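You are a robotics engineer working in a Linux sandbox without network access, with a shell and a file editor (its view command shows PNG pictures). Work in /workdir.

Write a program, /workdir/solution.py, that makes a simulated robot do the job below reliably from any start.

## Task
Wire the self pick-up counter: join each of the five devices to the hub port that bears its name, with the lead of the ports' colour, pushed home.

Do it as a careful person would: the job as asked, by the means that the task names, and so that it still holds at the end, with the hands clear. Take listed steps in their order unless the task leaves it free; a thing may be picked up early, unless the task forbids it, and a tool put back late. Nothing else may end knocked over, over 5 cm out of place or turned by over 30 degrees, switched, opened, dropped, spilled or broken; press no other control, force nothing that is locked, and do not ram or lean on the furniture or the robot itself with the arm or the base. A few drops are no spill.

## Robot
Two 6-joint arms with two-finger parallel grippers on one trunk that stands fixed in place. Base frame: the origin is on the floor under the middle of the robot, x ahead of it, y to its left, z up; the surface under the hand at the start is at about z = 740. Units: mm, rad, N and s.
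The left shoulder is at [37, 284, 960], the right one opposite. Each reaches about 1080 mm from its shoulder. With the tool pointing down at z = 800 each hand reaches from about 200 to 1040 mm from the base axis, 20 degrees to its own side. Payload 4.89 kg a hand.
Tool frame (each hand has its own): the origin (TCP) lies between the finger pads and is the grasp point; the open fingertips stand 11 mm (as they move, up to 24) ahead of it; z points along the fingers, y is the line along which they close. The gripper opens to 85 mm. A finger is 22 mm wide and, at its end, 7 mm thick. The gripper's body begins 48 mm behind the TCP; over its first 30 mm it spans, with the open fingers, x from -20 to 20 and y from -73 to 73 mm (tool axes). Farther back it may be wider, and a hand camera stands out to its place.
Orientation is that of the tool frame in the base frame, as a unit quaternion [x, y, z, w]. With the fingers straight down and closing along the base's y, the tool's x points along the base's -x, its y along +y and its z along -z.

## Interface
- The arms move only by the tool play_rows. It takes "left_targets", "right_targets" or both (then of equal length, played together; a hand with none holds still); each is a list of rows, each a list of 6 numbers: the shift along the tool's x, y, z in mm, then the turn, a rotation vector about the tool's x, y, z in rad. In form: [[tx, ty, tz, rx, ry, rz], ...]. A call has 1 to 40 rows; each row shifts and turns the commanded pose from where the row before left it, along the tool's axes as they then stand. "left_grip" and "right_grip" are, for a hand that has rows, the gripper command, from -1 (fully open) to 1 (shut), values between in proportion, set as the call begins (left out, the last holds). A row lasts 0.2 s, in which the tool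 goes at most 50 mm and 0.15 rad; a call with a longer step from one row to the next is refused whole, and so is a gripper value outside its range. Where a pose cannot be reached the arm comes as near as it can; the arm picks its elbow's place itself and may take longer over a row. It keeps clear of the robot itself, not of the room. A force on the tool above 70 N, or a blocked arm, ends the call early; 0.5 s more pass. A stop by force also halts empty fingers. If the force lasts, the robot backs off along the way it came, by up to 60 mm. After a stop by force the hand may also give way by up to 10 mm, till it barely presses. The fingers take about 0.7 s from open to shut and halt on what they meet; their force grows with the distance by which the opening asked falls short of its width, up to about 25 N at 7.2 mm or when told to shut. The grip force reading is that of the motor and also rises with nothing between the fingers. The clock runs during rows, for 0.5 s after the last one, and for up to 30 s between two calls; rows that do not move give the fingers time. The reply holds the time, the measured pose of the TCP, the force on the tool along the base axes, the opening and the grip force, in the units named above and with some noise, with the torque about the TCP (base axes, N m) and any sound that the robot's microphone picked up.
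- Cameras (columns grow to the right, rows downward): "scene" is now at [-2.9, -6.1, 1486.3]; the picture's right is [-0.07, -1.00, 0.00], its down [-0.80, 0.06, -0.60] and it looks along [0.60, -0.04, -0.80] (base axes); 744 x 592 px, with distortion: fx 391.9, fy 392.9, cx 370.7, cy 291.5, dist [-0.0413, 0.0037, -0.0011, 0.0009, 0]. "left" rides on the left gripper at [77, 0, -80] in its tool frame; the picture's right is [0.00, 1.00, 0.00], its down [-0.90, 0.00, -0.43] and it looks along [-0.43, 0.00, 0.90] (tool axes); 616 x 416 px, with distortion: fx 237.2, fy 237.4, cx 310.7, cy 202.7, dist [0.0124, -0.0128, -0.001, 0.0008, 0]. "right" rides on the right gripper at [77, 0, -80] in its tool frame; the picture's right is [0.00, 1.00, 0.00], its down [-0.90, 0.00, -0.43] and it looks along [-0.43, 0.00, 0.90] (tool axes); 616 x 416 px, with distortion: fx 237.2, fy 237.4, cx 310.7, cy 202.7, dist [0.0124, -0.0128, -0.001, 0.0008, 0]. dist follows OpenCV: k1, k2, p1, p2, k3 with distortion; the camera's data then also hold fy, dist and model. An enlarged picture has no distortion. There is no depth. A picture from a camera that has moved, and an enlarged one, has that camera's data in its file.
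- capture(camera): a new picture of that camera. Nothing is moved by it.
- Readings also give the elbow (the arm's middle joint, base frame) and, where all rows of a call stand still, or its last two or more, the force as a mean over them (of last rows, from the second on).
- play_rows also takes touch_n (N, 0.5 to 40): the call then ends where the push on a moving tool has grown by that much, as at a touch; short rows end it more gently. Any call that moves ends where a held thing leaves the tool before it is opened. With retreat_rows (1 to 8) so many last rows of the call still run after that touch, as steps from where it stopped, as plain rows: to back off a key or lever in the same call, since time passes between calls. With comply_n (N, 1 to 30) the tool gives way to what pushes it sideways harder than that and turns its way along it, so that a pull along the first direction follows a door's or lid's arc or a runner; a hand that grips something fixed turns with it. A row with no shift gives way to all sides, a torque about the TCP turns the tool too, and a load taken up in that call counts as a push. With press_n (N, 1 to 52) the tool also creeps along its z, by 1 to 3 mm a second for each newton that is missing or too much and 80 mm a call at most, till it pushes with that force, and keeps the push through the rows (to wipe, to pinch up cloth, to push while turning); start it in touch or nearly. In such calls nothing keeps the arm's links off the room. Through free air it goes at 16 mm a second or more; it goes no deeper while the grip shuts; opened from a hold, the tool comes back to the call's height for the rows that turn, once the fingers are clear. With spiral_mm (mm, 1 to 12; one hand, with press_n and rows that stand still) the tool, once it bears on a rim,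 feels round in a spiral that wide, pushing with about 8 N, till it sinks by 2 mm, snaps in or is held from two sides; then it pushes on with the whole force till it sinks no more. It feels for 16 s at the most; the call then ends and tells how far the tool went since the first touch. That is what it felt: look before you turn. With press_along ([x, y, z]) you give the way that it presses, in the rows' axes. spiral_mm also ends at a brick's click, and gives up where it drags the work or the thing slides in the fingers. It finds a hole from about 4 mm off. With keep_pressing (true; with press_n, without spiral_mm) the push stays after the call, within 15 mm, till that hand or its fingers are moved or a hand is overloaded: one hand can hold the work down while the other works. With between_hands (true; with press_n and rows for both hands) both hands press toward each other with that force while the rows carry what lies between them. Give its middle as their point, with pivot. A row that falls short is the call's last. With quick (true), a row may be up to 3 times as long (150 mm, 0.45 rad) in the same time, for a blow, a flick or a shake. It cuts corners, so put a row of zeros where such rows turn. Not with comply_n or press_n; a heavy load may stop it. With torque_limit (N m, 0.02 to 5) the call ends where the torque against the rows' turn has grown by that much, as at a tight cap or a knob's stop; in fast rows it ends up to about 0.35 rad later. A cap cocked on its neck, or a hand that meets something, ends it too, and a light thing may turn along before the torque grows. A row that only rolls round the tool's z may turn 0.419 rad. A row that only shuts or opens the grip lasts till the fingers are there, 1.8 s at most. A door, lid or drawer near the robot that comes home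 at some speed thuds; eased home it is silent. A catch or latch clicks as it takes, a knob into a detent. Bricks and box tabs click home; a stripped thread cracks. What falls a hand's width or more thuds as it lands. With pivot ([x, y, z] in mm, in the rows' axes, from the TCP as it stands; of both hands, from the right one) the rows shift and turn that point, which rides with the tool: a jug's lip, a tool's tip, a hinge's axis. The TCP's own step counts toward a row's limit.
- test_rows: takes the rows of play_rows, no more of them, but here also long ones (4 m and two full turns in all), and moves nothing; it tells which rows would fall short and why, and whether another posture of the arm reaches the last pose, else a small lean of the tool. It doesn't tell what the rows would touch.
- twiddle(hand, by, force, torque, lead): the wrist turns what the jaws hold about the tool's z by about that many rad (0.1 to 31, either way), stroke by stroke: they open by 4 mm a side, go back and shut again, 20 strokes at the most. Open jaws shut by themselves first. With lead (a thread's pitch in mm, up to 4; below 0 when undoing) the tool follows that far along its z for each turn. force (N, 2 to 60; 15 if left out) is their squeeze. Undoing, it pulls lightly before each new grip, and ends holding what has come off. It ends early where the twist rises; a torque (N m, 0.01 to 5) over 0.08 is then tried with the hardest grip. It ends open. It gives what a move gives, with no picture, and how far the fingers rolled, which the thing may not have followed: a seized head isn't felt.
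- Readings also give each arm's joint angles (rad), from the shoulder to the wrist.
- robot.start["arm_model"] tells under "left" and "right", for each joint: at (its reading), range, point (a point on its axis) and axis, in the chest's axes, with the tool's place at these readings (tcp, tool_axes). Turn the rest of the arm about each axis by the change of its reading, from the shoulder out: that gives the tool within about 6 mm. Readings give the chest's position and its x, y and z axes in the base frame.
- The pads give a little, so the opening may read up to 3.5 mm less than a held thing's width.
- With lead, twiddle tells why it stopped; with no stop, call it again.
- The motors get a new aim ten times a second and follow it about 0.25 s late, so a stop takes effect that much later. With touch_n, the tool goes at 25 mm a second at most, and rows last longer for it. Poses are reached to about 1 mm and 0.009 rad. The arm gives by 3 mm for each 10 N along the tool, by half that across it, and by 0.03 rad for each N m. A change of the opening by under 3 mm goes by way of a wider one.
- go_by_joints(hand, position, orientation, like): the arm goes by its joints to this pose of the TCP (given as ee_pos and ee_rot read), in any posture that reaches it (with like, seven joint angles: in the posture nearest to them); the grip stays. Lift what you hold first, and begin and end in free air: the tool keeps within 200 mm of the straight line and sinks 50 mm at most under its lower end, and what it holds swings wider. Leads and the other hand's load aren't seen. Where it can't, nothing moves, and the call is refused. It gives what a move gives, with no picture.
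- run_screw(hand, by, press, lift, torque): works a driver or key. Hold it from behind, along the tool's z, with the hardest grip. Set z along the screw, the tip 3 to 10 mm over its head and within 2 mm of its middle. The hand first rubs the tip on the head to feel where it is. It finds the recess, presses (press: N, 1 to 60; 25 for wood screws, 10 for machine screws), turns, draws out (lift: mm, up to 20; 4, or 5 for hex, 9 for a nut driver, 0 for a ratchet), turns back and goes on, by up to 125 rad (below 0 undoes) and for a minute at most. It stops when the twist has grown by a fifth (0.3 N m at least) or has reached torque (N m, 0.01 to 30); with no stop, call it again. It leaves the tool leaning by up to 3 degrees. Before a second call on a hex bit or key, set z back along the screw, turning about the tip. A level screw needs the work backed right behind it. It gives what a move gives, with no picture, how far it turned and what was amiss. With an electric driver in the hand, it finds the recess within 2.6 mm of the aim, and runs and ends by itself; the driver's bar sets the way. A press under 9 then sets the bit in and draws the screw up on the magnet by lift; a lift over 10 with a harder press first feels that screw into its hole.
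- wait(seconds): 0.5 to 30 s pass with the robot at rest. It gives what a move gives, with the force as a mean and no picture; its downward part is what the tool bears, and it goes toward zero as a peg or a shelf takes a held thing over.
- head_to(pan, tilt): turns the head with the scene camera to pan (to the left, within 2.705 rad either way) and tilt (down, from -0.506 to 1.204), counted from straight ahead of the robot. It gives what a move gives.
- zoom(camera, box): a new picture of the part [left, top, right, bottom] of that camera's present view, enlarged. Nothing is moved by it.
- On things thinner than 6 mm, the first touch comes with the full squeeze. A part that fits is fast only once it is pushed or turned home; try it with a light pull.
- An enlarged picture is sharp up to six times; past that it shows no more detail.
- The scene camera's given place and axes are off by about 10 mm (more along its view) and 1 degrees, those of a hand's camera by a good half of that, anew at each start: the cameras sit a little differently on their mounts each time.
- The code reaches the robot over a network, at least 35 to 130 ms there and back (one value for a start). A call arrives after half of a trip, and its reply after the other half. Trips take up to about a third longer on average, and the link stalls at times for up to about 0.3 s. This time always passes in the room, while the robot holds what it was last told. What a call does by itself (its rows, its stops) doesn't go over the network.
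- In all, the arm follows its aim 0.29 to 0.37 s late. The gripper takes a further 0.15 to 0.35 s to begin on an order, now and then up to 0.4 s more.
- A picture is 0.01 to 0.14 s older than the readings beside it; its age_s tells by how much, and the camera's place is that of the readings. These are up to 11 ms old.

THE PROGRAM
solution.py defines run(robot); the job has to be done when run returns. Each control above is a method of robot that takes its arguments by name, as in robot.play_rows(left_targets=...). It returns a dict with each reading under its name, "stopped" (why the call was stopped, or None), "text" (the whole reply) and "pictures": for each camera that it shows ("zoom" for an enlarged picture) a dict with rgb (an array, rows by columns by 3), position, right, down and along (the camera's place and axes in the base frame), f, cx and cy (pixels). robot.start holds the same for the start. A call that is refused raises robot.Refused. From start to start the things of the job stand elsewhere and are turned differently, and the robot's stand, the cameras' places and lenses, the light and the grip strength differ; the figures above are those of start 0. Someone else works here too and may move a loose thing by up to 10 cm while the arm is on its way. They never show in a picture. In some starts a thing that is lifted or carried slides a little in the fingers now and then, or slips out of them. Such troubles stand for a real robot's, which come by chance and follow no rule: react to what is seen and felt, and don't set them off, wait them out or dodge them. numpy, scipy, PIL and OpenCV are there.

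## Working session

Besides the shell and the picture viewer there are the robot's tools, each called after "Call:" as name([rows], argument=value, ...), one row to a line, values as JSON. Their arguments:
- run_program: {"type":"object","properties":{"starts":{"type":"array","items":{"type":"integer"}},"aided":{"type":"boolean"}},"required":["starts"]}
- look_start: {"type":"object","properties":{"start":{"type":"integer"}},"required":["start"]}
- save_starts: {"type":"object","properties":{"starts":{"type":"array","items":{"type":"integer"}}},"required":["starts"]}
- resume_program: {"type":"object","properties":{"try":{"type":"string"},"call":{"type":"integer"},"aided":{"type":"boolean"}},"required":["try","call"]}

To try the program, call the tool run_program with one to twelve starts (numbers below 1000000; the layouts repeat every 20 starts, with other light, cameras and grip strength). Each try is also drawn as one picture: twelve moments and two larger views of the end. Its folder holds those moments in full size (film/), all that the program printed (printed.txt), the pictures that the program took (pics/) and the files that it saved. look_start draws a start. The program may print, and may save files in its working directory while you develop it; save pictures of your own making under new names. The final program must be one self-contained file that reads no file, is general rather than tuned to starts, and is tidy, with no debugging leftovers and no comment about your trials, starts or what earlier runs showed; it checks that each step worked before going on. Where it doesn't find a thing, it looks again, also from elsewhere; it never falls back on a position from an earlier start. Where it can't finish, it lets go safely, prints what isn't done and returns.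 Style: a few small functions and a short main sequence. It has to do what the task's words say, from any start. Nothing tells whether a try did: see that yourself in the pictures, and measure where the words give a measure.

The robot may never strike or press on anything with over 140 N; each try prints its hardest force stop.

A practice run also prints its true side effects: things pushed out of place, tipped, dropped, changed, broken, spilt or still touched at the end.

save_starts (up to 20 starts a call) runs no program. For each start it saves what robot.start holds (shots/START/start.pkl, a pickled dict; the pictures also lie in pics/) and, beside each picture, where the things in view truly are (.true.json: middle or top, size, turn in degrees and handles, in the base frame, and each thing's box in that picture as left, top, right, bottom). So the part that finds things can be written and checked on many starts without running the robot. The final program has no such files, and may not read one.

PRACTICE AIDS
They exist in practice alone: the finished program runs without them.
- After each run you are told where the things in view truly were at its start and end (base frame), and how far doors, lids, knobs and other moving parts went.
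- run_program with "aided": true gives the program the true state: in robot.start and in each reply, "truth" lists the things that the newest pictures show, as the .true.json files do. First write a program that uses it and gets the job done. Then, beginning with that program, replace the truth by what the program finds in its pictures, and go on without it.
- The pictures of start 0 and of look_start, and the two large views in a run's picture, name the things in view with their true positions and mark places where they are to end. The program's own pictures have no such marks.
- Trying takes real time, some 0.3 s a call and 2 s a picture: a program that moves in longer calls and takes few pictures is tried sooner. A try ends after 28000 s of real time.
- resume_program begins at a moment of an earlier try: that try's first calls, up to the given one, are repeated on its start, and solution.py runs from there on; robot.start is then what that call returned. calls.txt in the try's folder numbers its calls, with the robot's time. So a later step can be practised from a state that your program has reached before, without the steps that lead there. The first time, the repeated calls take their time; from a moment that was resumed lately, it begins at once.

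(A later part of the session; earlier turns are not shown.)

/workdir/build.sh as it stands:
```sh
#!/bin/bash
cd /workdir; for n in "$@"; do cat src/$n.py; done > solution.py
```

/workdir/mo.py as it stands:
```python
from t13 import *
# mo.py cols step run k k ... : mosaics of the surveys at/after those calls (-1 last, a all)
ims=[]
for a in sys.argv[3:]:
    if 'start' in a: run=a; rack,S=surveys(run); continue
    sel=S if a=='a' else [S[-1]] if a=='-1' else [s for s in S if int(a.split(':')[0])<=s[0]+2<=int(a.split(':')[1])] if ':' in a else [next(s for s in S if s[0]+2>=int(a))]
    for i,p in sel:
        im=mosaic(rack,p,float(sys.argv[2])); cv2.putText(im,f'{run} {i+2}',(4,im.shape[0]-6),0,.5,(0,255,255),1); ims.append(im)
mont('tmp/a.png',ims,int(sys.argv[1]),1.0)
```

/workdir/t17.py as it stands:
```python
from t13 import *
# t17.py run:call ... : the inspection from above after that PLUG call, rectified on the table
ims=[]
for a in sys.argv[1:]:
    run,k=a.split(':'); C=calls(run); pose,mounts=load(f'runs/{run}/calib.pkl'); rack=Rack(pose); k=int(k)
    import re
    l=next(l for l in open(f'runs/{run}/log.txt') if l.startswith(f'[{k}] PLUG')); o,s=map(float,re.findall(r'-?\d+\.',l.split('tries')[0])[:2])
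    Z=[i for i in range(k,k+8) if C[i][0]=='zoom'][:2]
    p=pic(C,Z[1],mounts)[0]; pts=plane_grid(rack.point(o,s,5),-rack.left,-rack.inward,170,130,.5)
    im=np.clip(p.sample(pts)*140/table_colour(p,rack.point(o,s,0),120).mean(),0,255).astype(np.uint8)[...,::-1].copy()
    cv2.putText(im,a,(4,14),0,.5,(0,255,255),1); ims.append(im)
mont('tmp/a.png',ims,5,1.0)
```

View /workdir/tmp/a.png

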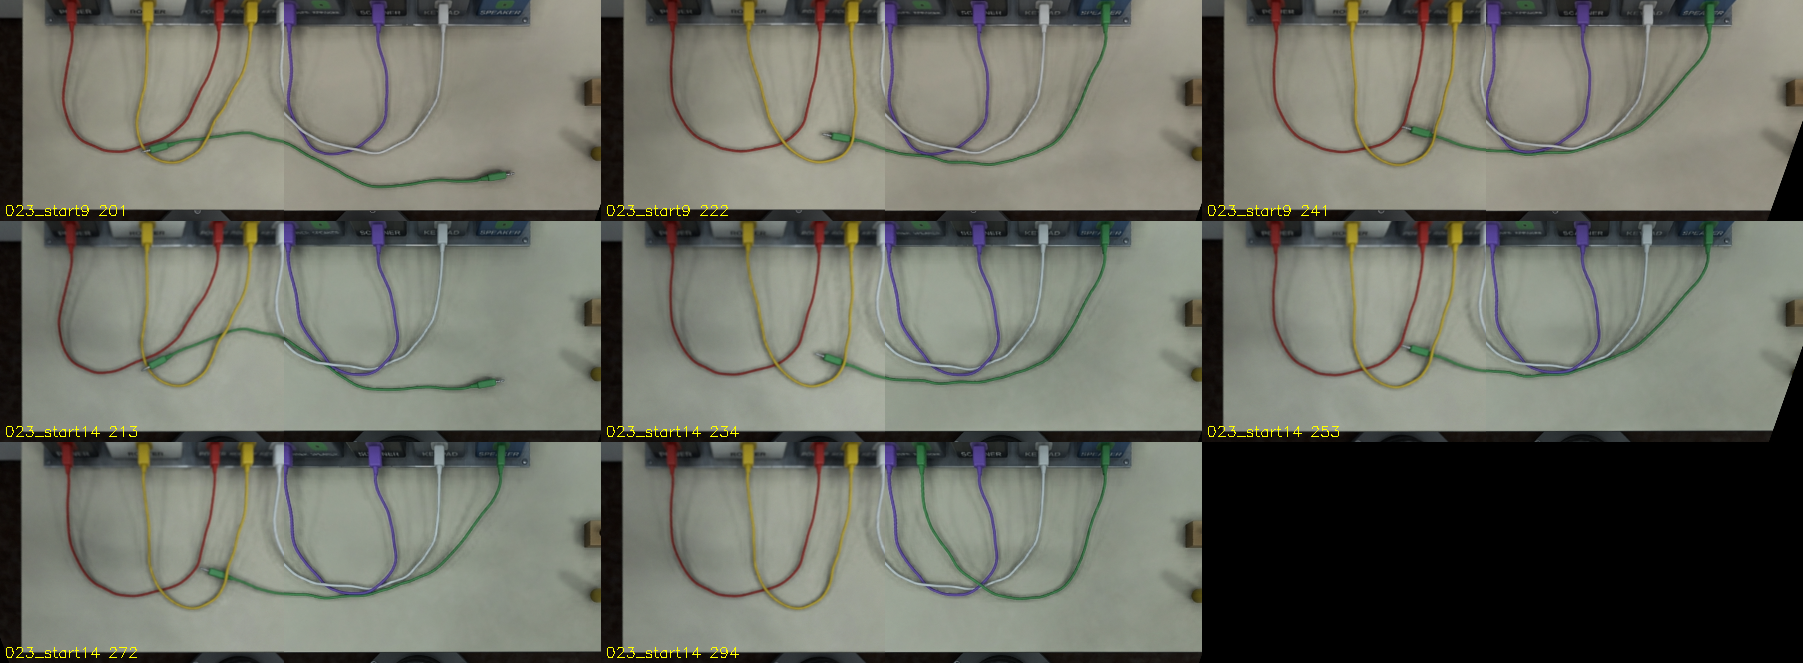

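```bash
cd /workdir && sed -n '/^\[243\] PLUG/,$p' runs/023_start9/log.txt | sed 's/  */ /g' | cut -c1-170; sed -n '/^\[274\] PLUG/,$p' runs/023_start14/log.txt | sed 's/  */ /g' | cut -c1-170 | head -5; python t17.py 023_start9:224 023_start9:243 023_start14:236 023_start14:255 023_start14:274; cp tmp/a.png tmp/b.png; python mo.py 2 1.1 023_start9 262 ; python - <<'E'
import cv2,numpy as np
a,b=cv2.imread('/workdir/tmp/a.png'),cv2.imread('/workdir/tmp/b.png'); w=max(a.shape[1],b.shape[1])
cv2.imwrite('/workdir/tmp/a.png',np.vstack([np.pad(i,((0,0),(0,w-i.shape[1]),(0,0))) for i in (b,a)]))
E
grep -h -A4 "PLUG" runs/02[23]*/log.txt | grep "  down" | awk '{print $3, ($5 ~ /^W/ ? $5 : "-")}' | sort -n | uniq -c | awk '{printf "%s:%s x%s; ", $2,$3,$1}'
```

```text
[243] PLUG green [172. 80.] tries 1 ('left', 0.0, 6, '')
[247] fit [172.8 81.3] z5.7 ypr [75. -3. -3.] doubt 0.15/0.005 | err [0.3 0.3 0. ] yaw 0 tilt 92 [740.0, 753.0]
[250] down 12 2.9 W12 [-0.1 0.2 0.1] [-0. -0. 0.]
[251] ploughed [0.5 0.3 0.1] [ 0.6 -0.4 0.7]
[253] grip 11.3 10.8
[256] before [-19.5 -0.2 0.4] 10.8
[257] push [ 0.6 0.3 -0.1] [-0.6 0.8 -0.8] SNAP
[263] SURVEY [0, 1, 2, 3, 4, 5, 6, 7, 8, 9] under: 
[267] GAPS [-1.2 0. -0.8 0. 0. 0.4 0. 0.4 0. -0.4]
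[274] PLUG green [172. 80.] tries 2 ('left', 0.0, 6, '')
[278] fit [172.2 78.9] z6.3 ypr [72. -0. -4.] doubt 0.14/0.004 | err [-0.2 -0.4 1.5] yaw 0 tilt 90 [740.0, 751.0]
[281] down -44 2.5 W48 [-0.4 0. -0.5] [ 0. 0. -0.]
[282] ploughed [-0.4 0.5 0.4] [-0.5 0.3 0. ]
[284] grip 10.9 10.9
-44:- x1; -44:W20 x1; -44:W48 x1; -32:- x1; -32:W48 x2; -30:W19 x1; -30:W44 x1; -30:W48 x4; -28:W20 x1; -28:W48 x2; -26:- x1; -22:- x1; -22:W17 x2; -20:- x1; -20:W19 x1; -20:W20 x1; -18:- x1; -18:W20 x1; -16:- x1; -16:W20 x1; -16:W36 x1; -14:W17 x1; -14:W20 x1; -10:- x1; -10:W34 x1; -4:- x2; -4:W16 x1; -4:W20 x2; -2:W20 x1; 0:- x101; 0:W20 x1; 2:- x1; 4:- x2; 4:W20 x1; 6:W17 x1; 8:- x1; 12:- x1; 12:W12 x1; 14:- x2; 16:- x4; 24:- x1; 30:- x1; 34:- x1; 44:- x1; 
```

View /workdir/tmp/a.png

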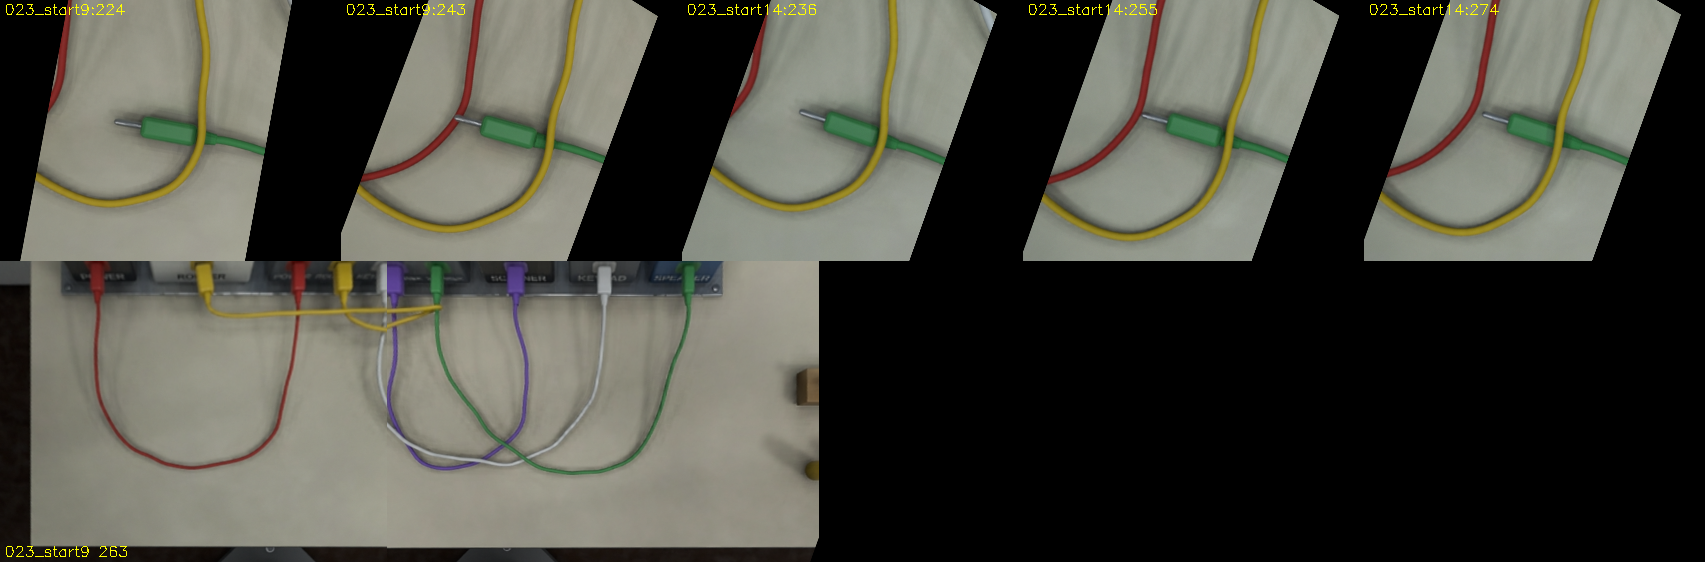

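```bash
cd /workdir && ls && wc -l src/* && cat b.sh ed.py && cat src/a_head* src/b_arm*
```

```text
b.sh
ba1.py
base.py
build.sh
cl.py
dev.py
e1.py
e2.py
e3.py
e4.py
ed.py
fin.py
lg.py
m1.py
m2.py
m3.py
mo.py
mont.py
pics
runs
shots
solution.py
src
start0
t1.py
t10.py
t11.py
t12.py
t13.py
t14.py
t15.py
t16.py
t17.py
t18.py
t2.py
t3.py
t4.py
t5.py
t6.py
t7.py
t8.py
t9.py
tmp
zm.py
   71 src/a_head.py
  122 src/b_arm.py
   36 src/c_colour.py
  140 src/d_rack.py
  129 src/e_plug.py
  248 src/f_hand.py
  197 src/g_main.py
   79 src/x_aided.py
   43 src/x_exp.py
   22 src/x_reach.py
   36 src/x_ret.py
   38 src/x_roll.py
    8 src/x_survey.py
   47 src/z_dev.py
 1216 total
#!/bin/bash
/workdir/build.sh a_head b_arm c_colour d_rack e_plug f_hand g_main z_dev; cd /workdir; python -c "import solution"
def sub(f,a,b):
    f='/workdir/src/'+f+'.py'; s=open(f).read(); assert s.count(a)==1,(f,a,s.count(a)); open(f,'w').write(s.replace(a,b))
def between(f,a,b,new):
    f='/workdir/src/'+f+'.py'; s=open(f).read(); i=s.index(a); j=s.index(b,i) if b else len(s); open(f,'w').write(s[:i]+new+s[j:])
"""Wires the pick-up counter: each lead joins a device to the hub port of the same colour."""
from collections import namedtuple
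from functools import lru_cache
from itertools import product

import cv2
import numpy as np
from numpy.lib.stride_tricks import sliding_window_view
from scipy.optimize import least_squares
from scipy.spatial.transform import Rotation
from scipy.special import expit

UP = np.array([0., 0., 1.])
HANDS = ('left', 'right')
STILL = [0.] * 6
TABLE_Z = 740.
FINGER_REACH = 23.7
TILTS = (0., .3, .5)
MOST_TRIES, MOST_HANGS, MOST_PRESSES, MOST_ROUNDS = 6, 4, 3, 60

# The rack: each port's colour and its place along the front, to the left of the hub's middle.
PORTS = [('red', 290.), ('yellow', 185.), ('red', 88.), ('yellow', 44.), ('white', 0.),
         ('purple', -44.), ('green', -88.), ('purple', -167.), ('white', -256.), ('green', -341.)]
HUB, LEFT_LEADS = range(2, 7), ('yellow', 'red')
PORT_RISE = 35.
PORT_PLATE = (23.1, 19.1)
RACK_SPAN, RACK_HEIGHT = (-378., 328.), 80.
# The part of the table where leads can lie: how far out from the front, and from where to where along it.
MAT = (310., -468., 400.)
# How far to the left or right a lead is drawn by one plug to bring its other plug in front of the hub.
DRAW_LEFT, DRAW_RIGHT = 580., -497.

# A plug is a boot, a block and a metal tip in a line.
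Shape = namedtuple('Shape', 'width height tip')
PLUGS = {'red': Shape(12., 12., 10.), 'yellow': Shape(15., 13., 13.), 'white': Shape(14., 10., 6.),
         'purple': Shape(17., 10., 9.), 'green': Shape(11., 11., 14.)}
BLOCK, BOOT, ROUNDING, WHITE_TOP = 28., 10., 2.8, 5.
YAWS = np.radians(np.arange(-180, 180, 10))


def mate(index):
    """The other port of the same colour."""
    return next(other for other, (colour, _) in enumerate(PORTS) if colour == PORTS[index][0] and other != index)


def device_port(colour):
    return next(index for index, (other, _) in enumerate(PORTS) if other == colour and index not in HUB)


def outward(colour):
    """1 if a lead's device stands left of the hub, -1 if right of it."""
    return 1 if colour in LEFT_LEADS else -1


def turn(axis, angle):
    return Rotation.from_rotvec(np.asarray(axis, float) * angle).as_matrix()


def heading(yaw):
    return np.array([np.cos(yaw), np.sin(yaw), 0.])


def pointing_down(yaw, tilt=0.):
    """The tool's axes with the fingers down and the camera looking towards yaw, the wrist leaning back by tilt."""
    return turn(UP, yaw) @ np.diag([-1., 1., -1.]) @ turn([0, 1, 0], -tilt)


def rotvec(matrix):
    return Rotation.from_matrix(matrix).as_rotvec()


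# ---------------------------------------------------------------- arms and cameras

class Picture:
    """An undistorted picture and its camera, which rides on a carrier (place, axes) at a mount."""

    def __init__(self, data, carrier, mount):
        self.rgb = np.asarray(data['rgb'], np.float32)
        self.f, self.centre = data['f'], np.array([data['cx'], data['cy']])
        self.carrier = carrier
        self.set_mount(mount)

    def set_mount(self, mount):
        place, axes = self.carrier
        self.place, self.axes = place + axes @ mount[:3], axes @ turn(mount[3:], 1)

    def project(self, points):
        local = (np.asarray(points) - self.place) @ self.axes
        return local[..., :2] / np.maximum(local[..., 2:], 1) * self.f + self.centre

    def shows(self, points):
        pixels = self.project(points)
        return ((pixels >= 0) & (pixels <= np.array(self.rgb.shape[1::-1]) - 1)).all(axis=-1)

    def sample(self, points, image=None):
        pixels = self.project(points).astype(np.float32)
        return cv2.remap(self.rgb if image is None else image, pixels[..., 0], pixels[..., 1], cv2.INTER_LINEAR)


def given_mount(data, place, axes):
    """The camera's pose as its picture gives it, as a shift and a turn in a carrier's axes."""
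    camera_axes = np.column_stack([data['right'], data['down'], data['along']])
    return np.r_[(data['position'] - place) @ axes, rotvec(axes.T @ camera_axes)]


def plane_grid(middle, across, down, width, height, step):
    """The points of a rectangle in space, laid out like a picture's pixels."""
    columns, rows = (np.arange(-round(size / 2 / step), round(size / 2 / step) + 1) * step for size in (width, height))
    return middle + columns[None, :, None] * across + rows[:, None, None] * down


class Arm:
    """One arm with its gripper and camera, moved by poses (place, axes) in the base frame."""

    def __init__(self, robot, name):
        self.robot, self.name = robot, name
        self.side = 1 if name == 'left' else -1
        self.reply, self.lens = robot.start, robot.start['pictures'][name]
        self.aim, self.aim_axes = self.place, self.axes
        self.mount = self.given_mount = given_mount(self.lens, self.place, self.axes)

    def read(self, what):
        return np.array(self.reply[f'{self.name}_{what}'], float)

    def heard(self, sound):
        return sound in str(self.reply.get('heard', ''))

    @property
    def place(self):
        return self.read('ee_pos')

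    @property
    def axes(self):
        return Rotation.from_quat(self.read('ee_rot')).as_matrix()

    def rows_through(self, stops, step, angle):
        """The rows from the commanded pose through stops, each a place or a pose, and the pose they end at."""
        rows, place, axes = [], self.aim, self.aim_axes
        for stop in stops:
            goal, goal_axes = stop if isinstance(stop, tuple) else (stop, axes)
            shift, swing = (goal - place) @ axes, rotvec(axes.T @ goal_axes)
            count = int(max(1, np.ceil(np.linalg.norm(shift) / step), np.ceil(np.linalg.norm(swing) / angle)))
            rows += [(np.r_[shift @ turn(swing, i / count), swing] / count).tolist() for i in range(count)]
            place, axes = goal, goal_axes
        return rows, place, axes

    def reaches(self, *stops):
        rows = self.rows_through(stops, 200., .8)[0]
        return 'fall short' not in self.robot.test_rows(**{f'{self.name}_targets': rows})['text']

    def move(self, *stops, step=40., rest=0, opening=None, **options):
        """Goes through stops; tells whether nothing stopped it."""
        rows, self.aim, self.aim_axes = self.rows_through(stops, step, .12)
        rows += [STILL] * rest
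        if opening is not None:
            options[f'{self.name}_grip'] = float(np.clip(1 - opening / 42.5, -1, 1))
        for first in range(0, len(rows), 40):
            self.reply = self.robot.play_rows(**{f'{self.name}_targets': rows[first:first + 40]}, **options)
            if self.reply['stopped'] or 'out of reach' in self.reply['text'] or 'press_n' in options:
                self.aim, self.aim_axes = self.place, self.axes
                return False
        self.track()
        return True

    def track(self):
        """The joints move in small steps, so the commanded pose is kept as a mean of the readings in free air."""
        if np.linalg.norm(self.read('force')) < 3:
            gain = .35 if np.linalg.norm(self.place - self.aim) < 10 else 1
            self.aim = self.aim + gain * (self.place - self.aim)
            self.aim_axes = self.aim_axes @ turn(rotvec(self.aim_axes.T @ self.axes), gain)

    def grip(self, opening):
        self.move(rest=1, opening=opening)

    def look(self, box):
        data = self.robot.zoom(camera=self.name, box=list(box))['pictures']['zoom']
        return Picture(data, (self.place, self.axes), self.mount)

    def look_at(self, point):
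        """A picture enlarged three times around a point."""
        size = np.array(self.lens['rgb'].shape[1::-1])
        corner = Picture(self.lens, (self.place, self.axes), self.mount).project(point) - size / 6
        corner = np.clip(corner, 0, size - size // 3).astype(int)
        return self.look(np.r_[corner, corner + size // 3].tolist())

    def viewpoint(self, target, azimuth, elevation, distance, roll=0.):
        """The tool's pose at which the camera looks at target."""
        along = np.cos(elevation) * heading(azimuth) - np.sin(elevation) * UP
        right = heading(azimuth + np.pi / 2)
        axes = np.column_stack([right, np.cross(along, right), along]) @ turn(UP, roll) @ turn(self.mount[3:], -1)
        return target - distance * along - axes @ self.mount[:3], axes
```

```bash
cd /workdir && cat src/f_hand*
```

```text
# ---------------------------------------------------------------- planning

def gripper_outline(opening):
    """Points on the gripper in the tool frame, from its half sizes at heights over the fingertips."""
    finger = opening / 2
    heights = [0, 6, 7, 38, 45, 60, 95, 130]
    widths = [finger + 7, finger + 7, finger + 14, finger + 14, 40 + finger / 2, 52, 67, 67]
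    depths = [11, 11, 11, 11, 14, 20, 20, 20]
    return np.array([[x * np.interp(t, heights, depths), y * np.interp(t, heights, widths), FINGER_REACH - t]
                     for t in np.r_[heights, np.arange(3, 130, 4)] for x in (-1, 0, 1) for y in np.linspace(-1, 1, 9)])


def is_clear(rack, seated, place, axes, opening):
    """Whether the gripper can come down to a pose without touching the devices, their plugs or the things beside."""
    points = place + gripper_outline(opening) @ axes.T
    (out, along), rise = rack.locate(points), points[:, 2] - rack.table_z
    hits = (out < 2) & (along > RACK_SPAN[0]) & (along < RACK_SPAN[1]) & (rise < RACK_HEIGHT)
    hits |= (along < MAT[1]) & (rise < RACK_HEIGHT)
    for index in seated:
        hits |= (out < BLOCK + BOOT + 3) & (np.abs(along - PORTS[index][1]) < 11) & (rise < PORT_RISE + 9)
    return not hits.any()


def pose_on_table(rack, point, axes, opening, least=1.8):
    """The pose with the fingertips at point, drawn back along the fingers as far as the table demands."""
    place = point - FINGER_REACH * axes[:, 2]
    lowest = (place + gripper_outline(opening) @ axes.T)[:, 2].min()
    return place - max(0, rack.table_z + least - lowest) / -axes[2, 2] * axes[:, 2], axes


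def plan_grasp(rack, seated, plug, tilt):
    """A grasp with the camera behind the plug, if need be leaning a little sideways off an obstacle."""
    opening = plug.shape.width + 10
    for lean, back in product((0, .09, -.09, .17, -.17), (3, 7)):
        axes = pointing_down(plug.yaw, tilt - plug.pose[4]) @ turn([1, 0, 0], lean)
        tips = plug.place - back * plug.axes[:, 0] + (plug.shape.height / 2 - 2) * axes[:, 2]
        pose = pose_on_table(rack, tips, axes, opening, 1 if lean else 1.8)
        if is_clear(rack, seated, *pose, opening):
            return pose
    return None


def plan_rake(rack, seated, plug, tries):
    """The poses by which the shut fingers reach behind a plug and draw it towards the middle of the table."""
    way = 1 if rack.locate(plug.place)[0] < 130 else -1
    yaw = rack.yaw + np.copysign(np.pi / 2, np.sin(plug.yaw - rack.yaw))
    axes = turn(rack.left, -.6 * way) @ pointing_down(yaw)
    backs = np.roll([30, 45, 15, 0] if way > 0 else [8, 30, 0], -tries)
    for stroke, back, gap in product((85, 55), backs, (26, 20, 14)):
        out, along = rack.locate(plug.place - back * heading(plug.yaw))
        place, _ = pose_on_table(rack, rack.point(max(out - way * gap, 7), along, 0), axes, 0)
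        end = place - way * stroke * rack.inward
        if all(is_clear(rack, seated, point, axes, 0) for point in np.linspace(place, end, 9)):
            return [(point, axes) for point in (place + 110 * UP, place, end, end + 110 * UP)]
    return None


def plan_landing(rack, seated, plug, grasp, picture, tries):
    """How far along the plug the fingers come down to miss what lies across it, how far they stay up so as not
    to catch a cable beside it, and how far they then draw it back so that its tip lifts nothing."""
    place, axes = grasp
    width, _, tip = plug.shape
    along = heading(plug.yaw)
    points = plane_grid(plug.place + 3 * UP - 3 * along, along, heading(plug.yaw + np.pi / 2), 120, width + 32, 1.)
    own, other = own_and_other(lead_maps(picture.sample(points), table_colour(picture, plug.place, 120)), plug.colour)
    anything, sides = np.maximum(own, other), np.r_[:14, -14:0]
    thick = cv2.morphologyEx(anything, cv2.MORPH_OPEN, np.ones((8, 8)))[sides].mean(axis=0)
    across, beside = other[19:-19].mean(axis=0) > .35, anything[sides[5:-5]].mean(axis=0)
    clutter = np.convolve(across + beside + 5 * thick, np.ones(27), 'same')
    shifts = [shift for shift in range(-44, 45, 2)
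              if is_clear(rack, seated, place + shift * along, axes, width + 10)]
    landing = min(shifts, key=lambda shift: clutter[60 + shift] + abs(shift) / 12 + tries * np.sin(shift / 9 + 2 * tries)
                  + 3 * across[47:60 + shift].sum() * (shift > 0))
    covered = np.flatnonzero((across & (np.convolve(beside, np.ones(15), 'same') > 1))[47:int(80 + tip)])
    withdrawal = min(38 + tip - covered[0], 4 - min(shifts)) if covered.size else 0
    tips = (place + FINGER_REACH * axes[:, 2])[2] - rack.table_z
    crowded = landing or beside[47:74].max() > .08
    return landing, max(0, 5.3 - tips) if crowded else 0, withdrawal


def plan_lay(rack, colour, start, hang, lane=170):
    """The poses that take a lead's first plug from start to its device. The lead is drawn out from under the others
    and, with hang, lifted and laid down afresh. The plug turns low over the table, so that the cable doesn't twist."""
    way, along = outward(colour), PORTS[device_port(colour)][1]
    far = DRAW_LEFT if way > 0 else DRAW_RIGHT
    stops = [(lane, far, 150, 1)]
    if hang:
        stops = [(lane, rack.locate(start)[1], 150, 0), *stops]
        stops += [(lane, far - way * back, height, 1)
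                  for back, height in ((340, 535), (340, 480), (225, 375), (85, 205), (0, 140))]
    stops += [(100, .9 * far + .1 * along, 130, .3), (60, .55 * far + .45 * along, 100, 0), (50, along, 80, 0)]
    return [(rack.point(*place), pointing_down(rack.yaw + way * turned * np.pi / 2)) for *place, turned in stops]


def plan_fold(rack, plug, index):
    """The poses that take a lead's second plug to its port. The arc is the higher, the more slack it makes,
    so that the cable folds instead of pushing."""
    other_end = rack.port(mate(index))
    slack = np.linalg.norm(plug.place - other_end) - np.linalg.norm(rack.port(index) - other_end)
    height = np.clip(85 + .55 * slack, 125, 220)
    along = (rack.locate(plug.place)[1] + PORTS[index][1]) / 2
    half_turned = pointing_down(rack.yaw + np.angle(np.exp(1j * (plug.yaw - rack.yaw))) / 2)
    return [(rack.point(100, along, height), half_turned),
            (rack.point(50, PORTS[index][1], .45 * height + 60), pointing_down(rack.yaw))]


# ---------------------------------------------------------------- handling a plug

def inspect(arm, rack, seated, rough):
    """Looks at a plug from its side and from above; returns its pose and the picture from above, or None."""
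    axes = pointing_down(rough.yaw)
    over = rough.place + axes @ [-70, 0, -143]
    beside = 100 * np.copysign(1, axes[:, 1] @ (rack.point(150, 0, 0) - rough.place)) * axes[:, 1]
    pictures = []
    for place in (over + beside, over):
        arm.move((place, axes), rest=2, opening=85)
        pictures.append(arm.look_at(rough.place))
    found = spot_plugs(pictures[1], rack, rough.place, 130, [rough.colour], seated)
    plug = found and fit_plug(pictures, rack, found[0])
    log_fit(arm, rack, rough, found, plug)
    return (plug, pictures[1]) if plug and plug.doubt < .16 else (None, None)


def rise(arm, rack):
    """Goes straight up until the fingers are clear of the devices."""
    arm.move(np.r_[arm.aim[:2], max(arm.aim[2], rack.table_z + 125)], step=20)


def rake(arm, rack, stops):
    """Sets the shut fingers on the table, a little farther on if they meet a cable, and draws them along."""
    over, (start, _), (end, _), _ = stops
    if arm.move(over, opening=0) and arm.move(start + 25 * UP, step=20):
        if not arm.move(start, step=5, touch_n=5):
            start = start + .14 * (end - start)
            arm.move(arm.aim + 6 * UP, start + 12 * UP, step=6)
            arm.move(start, step=5, touch_n=5)
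        log('  rake', (arm.place - start).round(1), arm.read('force'))
        arm.move(arm.aim + end - start + UP, step=5, touch_n=15)
        log('  raked', (arm.place - start).round(1), arm.read('force'))
    rise(arm, rack)


def pick(arm, plug, grasp, landing, shallow, withdrawal):
    """Takes a plug, first pushing aside what lies across it. Returns its place and direction in the tool frame,
    or None if the fingers hold anything other than just the plug."""
    place, axes = grasp[0] + shallow * UP, grasp[1]
    width, height, _ = plug.shape
    along = heading(plug.yaw)
    start = place + landing * along
    arm.move((start + 95 * UP, axes), opening=width + 10)
    arm.move((start + 22 * UP, axes), step=20)
    if np.linalg.norm(arm.place - start - 22 * UP) > 8:
        return None
    arm.move(start, step=5, touch_n=10)
    log('  down', landing, round(shallow, 1), 'W%d' % withdrawal if withdrawal else '', (arm.place - start).round(1), arm.read('force').round())
    if arm.place[2] > start[2] + 4:
        return None
    if landing:
        arm.move(place - 5 * np.sign(landing) * along, place, step=4, touch_n=12)
        log('  ploughed', (arm.place - place).round(1), arm.read('force'))
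    arm.grip(0)
    hold = (plug.place - arm.place) @ arm.axes * [1, 0, 1], plug.axes[:, 0] @ arm.axes
    first = arm.read('opening')
    arm.move(arm.aim + 3 * UP, arm.aim + 3 * UP - withdrawal * along, arm.aim + 14 * UP - withdrawal * along, step=6)
    log('  grip', first, arm.read('opening'))
    if height - 1.5 < arm.read('opening') < width + .95:
        return hold
    arm.move(arm.aim - 12 * UP, step=7)
    return None


def lies_on_side(arm, plug):
    width, height, _ = plug.shape
    return width > height and arm.read('opening') < (width + height) / 2


def put_down(arm, rack, point, axes):
    """Lowers the held plug onto the table."""
    place, axes = pose_on_table(rack, point + 5 * UP, axes, arm.read('opening') + 10, 3)
    arm.move(arm.aim + 30 * UP, (place + 70 * UP, axes), step=25)
    arm.move(place + 15 * UP, step=20)
    arm.move(place, step=5, touch_n=4)


def lay_flat(arm, rack, tries):
    """Rolls a plug that is held by its top and bottom, and puts it down pointing at the rack."""
    for roll, shift in product((1.05 * (-1) ** tries, -1.05 * (-1) ** tries), (0, 90, -90)):
        point = rack.point(125, np.clip(rack.locate(arm.place)[1] + shift, -250, 250), 0)
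        axes = pointing_down(rack.yaw) @ turn([1, 0, 0], roll)
        above = point + 130 * UP, pointing_down(rack.yaw)
        if arm.reaches(arm.aim + 50 * UP, above, (point + 90 * UP, axes), point + 30 * UP):
            arm.move(arm.aim + 50 * UP, above, step=20)
            return put_down(arm, rack, point, axes)
    return put_down(arm, rack, arm.place * [1, 1, 0] + rack.table_z * UP, arm.aim_axes)


def push_home(arm, rack, home):
    """Pushes the held plug along its port to the tool's place home and on, then eases off."""
    if arm.move(home + 10 * rack.inward, step=1.2, touch_n=22):
        snapped = arm.heard('snap')
        log('  pressed', (arm.place - home).round(1), arm.read('force'), heard(arm.reply))
        arm.move(arm.aim + min(0, arm.read('force') @ rack.inward + 3) / 3.3 * rack.inward, step=2)
        return snapped
    return arm.heard('snap')


def plug_in(arm, rack, plug, hold, index):
    """Brings the held plug down in front of its port and pushes it in, feeling for the hole if need be."""
    offset, direction = hold
    axes = pointing_down(rack.yaw, np.arctan2(direction[2], -direction[0]))
    home = seated_plug(rack, index).place - axes @ offset
    before = home - (plug.shape.tip + 5) * rack.inward
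    if not (arm.move((before - 12 * rack.inward, axes), step=14) and arm.move(before, step=4, rest=1)):
        return False
    log_held(arm, rack, index, home)
    snapped = push_home(arm, rack, home)
    log('  push', (arm.place - home).round(1), arm.read('force'), 'SNAP' if snapped else '')
    if not snapped and arm.read('opening') > 5:
        arm.move(arm.aim - 2 * rack.inward, step=2)
        arm.move(rest=3, press_n=24, press_along=(rack.inward @ axes).tolist(), spiral_mm=6)
        snapped = arm.heard('snap')
        log('  spiral', (arm.place - home).round(1), arm.read('force'), heard(arm.reply))
    if not snapped:
        arm.move(arm.aim - 30 * rack.inward, step=4)
    return snapped


def take_seated(arm, rack, index):
    """Grips a plug in its port; returns its place and direction in the tool frame, or None."""
    plug = seated_plug(rack, index)
    width, height, _ = plug.shape
    place = plug.place - 3 * rack.inward + (FINGER_REACH + 2 - height / 2) * UP
    arm.move((place + 95 * UP, pointing_down(rack.yaw)), opening=width + 10)
    arm.move(place + 22 * UP, step=20)
    if arm.move(place, step=5, touch_n=6):
        arm.grip(0)
        arm.move(rest=2)
        log('  took', arm.read('opening'))
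        if abs(arm.read('opening') - width) < 1.2:
            return (plug.place - arm.place) @ arm.axes * [1, 0, 1], rack.inward @ arm.axes
    return None


def let_go(arm, rack, plug):
    arm.grip(max(arm.read('opening') + 4, plug.shape.width + 9))
    rise(arm, rack)
```

```bash
cd /workdir && cat src/g_main* src/z_dev*
```

```text
# ---------------------------------------------------------------- the job

def shows_plugged(picture, rack, index):
    colour, along = PORTS[index]
    width, height, _ = PLUGS[colour]
    points = plane_grid(rack.point(18, along, PORT_RISE + height / 2), rack.left, rack.inward, width - 6, 12, 1.)
    if not picture.shows(points).all():
        return False
    maps = lead_maps(picture.sample(points), table_colour(picture, rack.point(130, along, 0)))
    log('      seated', index, maps[colour].mean().round(2)) if maps[colour].mean() < .85 else None
    return maps[colour].mean() > .5


def gap(picture, rack, index):
    """How far a plug stands out from home in its port, by the outline of its rear half seen from above."""
    plug = seated_plug(rack, index)
    points = plane_grid(plug.place - 18 * rack.inward, rack.left, -rack.inward, 36, 44, .4)
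    own = lead_maps(picture.sample(points), table_colour(picture, plug.place - 90 * rack.inward))[plug.colour]
    outline = np.min([outside(picture.project(plug.place + part @ plug.axes.T), picture.project(points))
                      for part in plug_parts(plug.colour)], axis=0) < 0
    misfit = cv2.matchTemplate(own, np.float32(outline[10:-30, 10:-10]), cv2.TM_SQDIFF)
    return .4 * (np.unravel_index(misfit.argmin(), misfit.shape)[0] - 10)


def overlook(arms, rack, out, shift):
    """A picture of each half of the table, with the point under the hand that took it; the left one first."""
    views = {}
    for arm in sorted(arms, key=lambda arm: arm.side * arm.place[1]):
        middle = rack.point(out, arm.side * 205 - 20 + shift, 0)
        arm.move((middle + 310 * UP, pointing_down(rack.yaw)), rest=1, opening=85)
        views[arm.name] = arm.look((118, 0, 503, 260)), middle
    return [views[name] for name in HANDS]


def survey(arms, rack, seated, shift):
    """Returns the ports that still hold their plugs, the loose plugs, and the leads that lie under another."""
    views = overlook(arms, rack, 145, shift)
    seated = {index for index in seated if any(shows_plugged(picture, rack, index) for picture, _ in views)}
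    colours = {colour for index, (colour, _) in enumerate(PORTS) if index not in seated}
    plugs = []
    for plug in sorted((plug for picture, middle in views
                        for plug in spot_plugs(picture, rack, middle, 600, colours, seated)), key=lambda p: p.doubt):
        if all(other.colour != plug.colour or np.linalg.norm(other.place - plug.place) > 22 for other in plugs):
            plugs.append(plug)
    crossings = {pair for picture, middle in views for pair in spot_crossings(picture, rack, middle)}
    return seated, plugs, {lower for upper, lower in crossings if upper in colours and upper not in LEFT_LEADS}


def standing_out(arms, rack):
    """The ports whose plugs are not home."""
    views = overlook(arms, rack, -45, 0)
    gaps = [gap(views[along < -20][0], rack, index) for index, (_, along) in enumerate(PORTS)]
    log('GAPS', np.round(gaps, 1))
    return [index for index in range(len(PORTS)) if gaps[index] > 1.9]


def choose_plug(rack, plugs, covered, tries):
    """Yellow, then red, then the leads to the right from the rack outward, but an upper one before a lower one and
    one at the table's edge before its neighbour. A lead's outer plug goes first, unless it is hard to take."""
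    def cost(plug):
        lane = np.mean([rack.locate(other.place)[0] for other in plugs if other.colour == plug.colour])
        order = 2 + min(lane, 220 - lane / 10) / 100 + 2 * (plug.colour in covered)
        order = LEFT_LEADS.index(plug.colour) if plug.colour in LEFT_LEADS else order
        inner = outward(plug.colour) * rack.locate(plug.place)[1] < 0
        return order + .25 * inner + .3 * plug.cover + .1 * tries(plug) + 30 * max(0, plug.doubt - .4)
    return min((plug for plug in plugs if tries(plug) < MOST_TRIES), key=cost, default=None)


def arm_for(arms, side, ways):
    """An arm, if it can be the one on that side, that reaches all stops of one of the ways, and that way's number.
    The other arm is parked."""
    for arm, other in (arms, arms[::-1])[::1 if side > 0 else -1]:
        park(other)
        for number, stops in enumerate(ways):
            if stops and arm.reaches(*stops):
                return arm, number
    return None, None


def plan_wiring(arms, rack, seated, plug):
    """An arm, its tilt, a port and the way there for a plug, or None if it can't be taken where it lies."""
    index, way = device_port(plug.colour), outward(plug.colour)
    if index in seated or mate(index) in seated:
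        index = mate(index) if index in seated else index
        stops, way = plan_fold(rack, plug, index), plug.place[1] + rack.port(index)[1]
    else:
        stops = plan_lay(rack, plug.colour, plug.place, hang=way * heading(plug.yaw) @ rack.left < -.3)
    grasps = [plan_grasp(rack, seated, plug, tilt) for tilt in TILTS]
    ways = [grasp and [(grasp[0] + 95 * UP, grasp[1]), grasp[0] - 8 * rack.inward, grasp[0] + 55 * UP, *stops,
                       rack.point(17, PORTS[index][1], 55)] for grasp in grasps]
    arm, number = arm_for(arms, way, ways) if any(ways) else (None, None)
    return arm and (arm, TILTS[number], index, stops)


def deliver(arm, rack, plug, hold, index, stops):
    """Carries the held plug through stops and plugs it in; failing that, puts it down on the table."""
    home = arm.move(*stops, step=20) and plug_in(arm, rack, plug, hold, index)
    if not home and arm.read('opening') > 5:
        put_down(arm, rack, rack.point(105, np.clip(rack.locate(arm.place)[1], -380, 300), 0), pointing_down(rack.yaw))
    return {index} if home else set()


def wire(arms, rack, seated, rough, tries):
    """Tries to put one loose plug into its port, or else to bring it within reach; returns the ports now filled."""
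    plan = plan_wiring(arms, rack, seated, rough)
    log('PLUG', rough.colour, np.round(rack.locate(rough.place)), 'tries', tries, plan and (plan[0].name, plan[1], plan[2], 'D' * (len(plan[3]) > 5)))
    arm, tilt, index, stops = plan or (None,) * 4
    plug, picture = inspect(arm, rack, seated, rough) if plan else (rough, None)
    grasp = plan and plug and plan_grasp(rack, seated, plug, tilt)
    if not grasp:
        stops = plug and plan_rake(rack, seated, plug, tries)
        arm = stops and arm_for(arms, arm.side if arm else plug.place[1], [stops])[0]
        if arm:
            rake(arm, rack, stops)
        return seated
    hold = pick(arm, plug, grasp, *plan_landing(rack, seated, plug, grasp, picture, tries))
    if hold and lies_on_side(arm, plug):
        lay_flat(arm, rack, tries)
    elif hold:
        seated = seated | deliver(arm, rack, plug, hold, index, [arm.aim + 40 * UP, *stops])
    let_go(arm, rack, plug)
    return seated


def lay_afresh(arms, rack, seated, index, lane):
    """Brings back the free end of a lead: pulls its other plug, lays the lead down anew and plugs that in again."""
    plug = seated_plug(rack, index)
    stops = plan_lay(rack, plug.colour, plug.place, True, lane)
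    arm, _ = arm_for(arms, outward(plug.colour), [[(plug.place + 20 * UP, pointing_down(rack.yaw)), *stops]])
    log('PLUG', 'hang', index, arm and arm.name)
    hold = arm and take_seated(arm, rack, index)
    if hold and arm.move(arm.aim - 30 * rack.inward, step=3):
        seated = seated | deliver(arm, rack, plug, hold, device_port(plug.colour), stops)
    if arm:
        let_go(arm, rack, plug)
    return seated


def press_again(arms, rack, index):
    """Pushes a plug that stands in its port home."""
    plug = seated_plug(rack, index)
    arm, _ = arm_for(arms, plug.place[1], [[(plug.place + 20 * UP, pointing_down(rack.yaw))]])
    log('PLUG', 'press', index, arm and arm.name)
    if arm and take_seated(arm, rack, index):
        push_home(arm, rack, arm.aim)
    if arm:
        let_go(arm, rack, plug)


def wire_all(arms, rack, seated):
    """Takes one plug after another, looking over the table each time; returns the ports that hold their plugs."""
    tried, hung, stalled = [], [], 0

    def tries(plug):
        return sum(other.colour == plug.colour and np.linalg.norm(other.place - plug.place) < 70 for other in tried)

    for _ in range(MOST_ROUNDS):
        seated, plugs, covered = survey(arms, rack, seated, (0, 45, -45)[stalled % 3])
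        log_survey(rack, seated, plugs, covered)
        single = next((index for index in seated if mate(index) not in seated and hung.count(index) < MOST_HANGS), None)
        wanted = [plug for plug in plugs if single is None or plug.colour == PORTS[single][0]]
        plug = choose_plug(rack, wanted, covered, tries)
        if single is not None and stalled > (2 if plug else 0):
            seated = lay_afresh(arms, rack, seated, single, (170, 150, 185, 160)[hung.count(single)])
            hung, tried, stalled = hung + [single], [], 0
        elif plug:
            before, seated = seated, wire(arms, rack, seated, plug, tries(plug))
            tried, stalled = (tried + [plug], stalled + 1) if seated == before else ([], 0)
        elif len(seated) == len(PORTS) or stalled > 2:
            break
        else:
            stalled += 1
    return seated


def run(robot):
    robot = Spy(robot)
    arms = [Arm(robot, name) for name in HANDS]
    rack = find_rack(robot, arms)
    if rack is None:
        print('Not done: the ports were not found, and no lead is plugged in.')
        return
    keep_calibration(rack, arms)
    seated, loose = set(range(10) if RESUMED else ()), []
    for presses in range(MOST_PRESSES + 1):
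        seated = wire_all(arms, rack, seated)
        loose = [index for index in standing_out(arms, rack) if index in seated]
        if not loose or presses == MOST_PRESSES:
            break
        for index in loose:
            press_again(arms, rack, index)
    for arm in arms:
        park(arm)
    missing = [f'{colour} (port {index + 1} from the left)' for index, (colour, _) in enumerate(PORTS)
               if index in loose or index not in seated]
    print('Not plugged home: ' + ', '.join(missing) if missing else 'All five leads are plugged in.')



import pickle as _pickle
_LOG = []
def log(*args):
    line = ' '.join(str(a) for a in args)
    with open('log.txt', 'a') as f: f.write('[%d] %s\n' % (len(_LOG), line))
def heard(reply):
    return [l for l in reply['text'].split('\n') if l.startswith('heard')]
class Spy:
    def __init__(self, robot):
        self._r = robot; self.start = robot.start; self.Refused = robot.Refused; self.last = robot.start
        if RESUMED: self.start = {**robot.wait(seconds=.5), 'pictures': {h: robot.capture(camera=h)['pictures'][h] for h in HANDS}}
        np.set_printoptions(suppress=True, linewidth=200)
    def __getattr__(self, name):
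        fn = getattr(self._r, name)
        def call(**kw):
            r = fn(**kw); self.last = r
            _LOG.append(name)
            with open('calls.pkl', 'ab') as f: _pickle.dump((name, kw, {k: v for k, v in r.items()}), f)
            if heard(r) and heard(r) != ['heard: snap']: log('      ', name, heard(r))
            if r.get('stopped') and 'as was asked' not in r['stopped']: log('       STOP', r['stopped'])
            if name == 'play_rows' and 'out of reach' in r['text']: log('       SHORT', r['text'][r['text'].index('out of reach') + 45:].split('\n')[0])
            return r
        return call
def _truth(reply):
    out = []
    for t in reply.get('truth', []):
        if t['name'].endswith(' plug'):
            c = t['name'].split()[0]; yaw = np.radians(t['yaw'] + 90)
            out.append((c, np.array(t['centre']) + heading(yaw) * (10 - PLUGS[c].tip) / 2, yaw, t))
    return out
def log_fit(arm, rack, rough, found, plug):
    if not plug: return log('  fit: nothing seen')
    text = '  fit %s z%.1f ypr %s doubt %.2f/%.3f' % (np.round(rack.locate(plug.place), 1), plug.place[2] - rack.table_z, np.degrees(plug.pose[3:]).round(), found[0].doubt, plug.doubt)
    T = [t for t in _truth(arm.robot.last) if t[0] == plug.colour and np.linalg.norm(t[1] - plug.place) < 30]
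    if T: text += ' | err %s yaw %d tilt %d %s' % (((plug.place - T[0][1]) @ turn(UP, plug.yaw)).round(1), np.degrees((plug.yaw - T[0][2] + np.pi) % (2 * np.pi) - np.pi), T[0][3]['tilt'], T[0][3]['foot_top_z'])
    log(text)
def log_held(arm, rack, index, home):
    log('  before', (arm.place - home).round(1), arm.read('opening'))
    if DEBUG_PICS: arm.look((234, 205, 388, 309))
DEBUG_PICS = False
RESUMED = False
def log_survey(rack, seated, plugs, crossings=()):
    log('SURVEY', sorted(seated), 'under:' + ''.join(c[0] for c in crossings), ' '.join('%s(%d,%d,%d d%.2f%s)' % (p.colour[0], *rack.locate(p.place), np.degrees(p.yaw), p.doubt, ' c%.2f' % p.cover if p.cover > .03 else '') for p in plugs))
def keep_calibration(rack, arms):
    _pickle.dump((rack.pose, [a.mount for a in arms]), open('calib.pkl', 'wb'))
```

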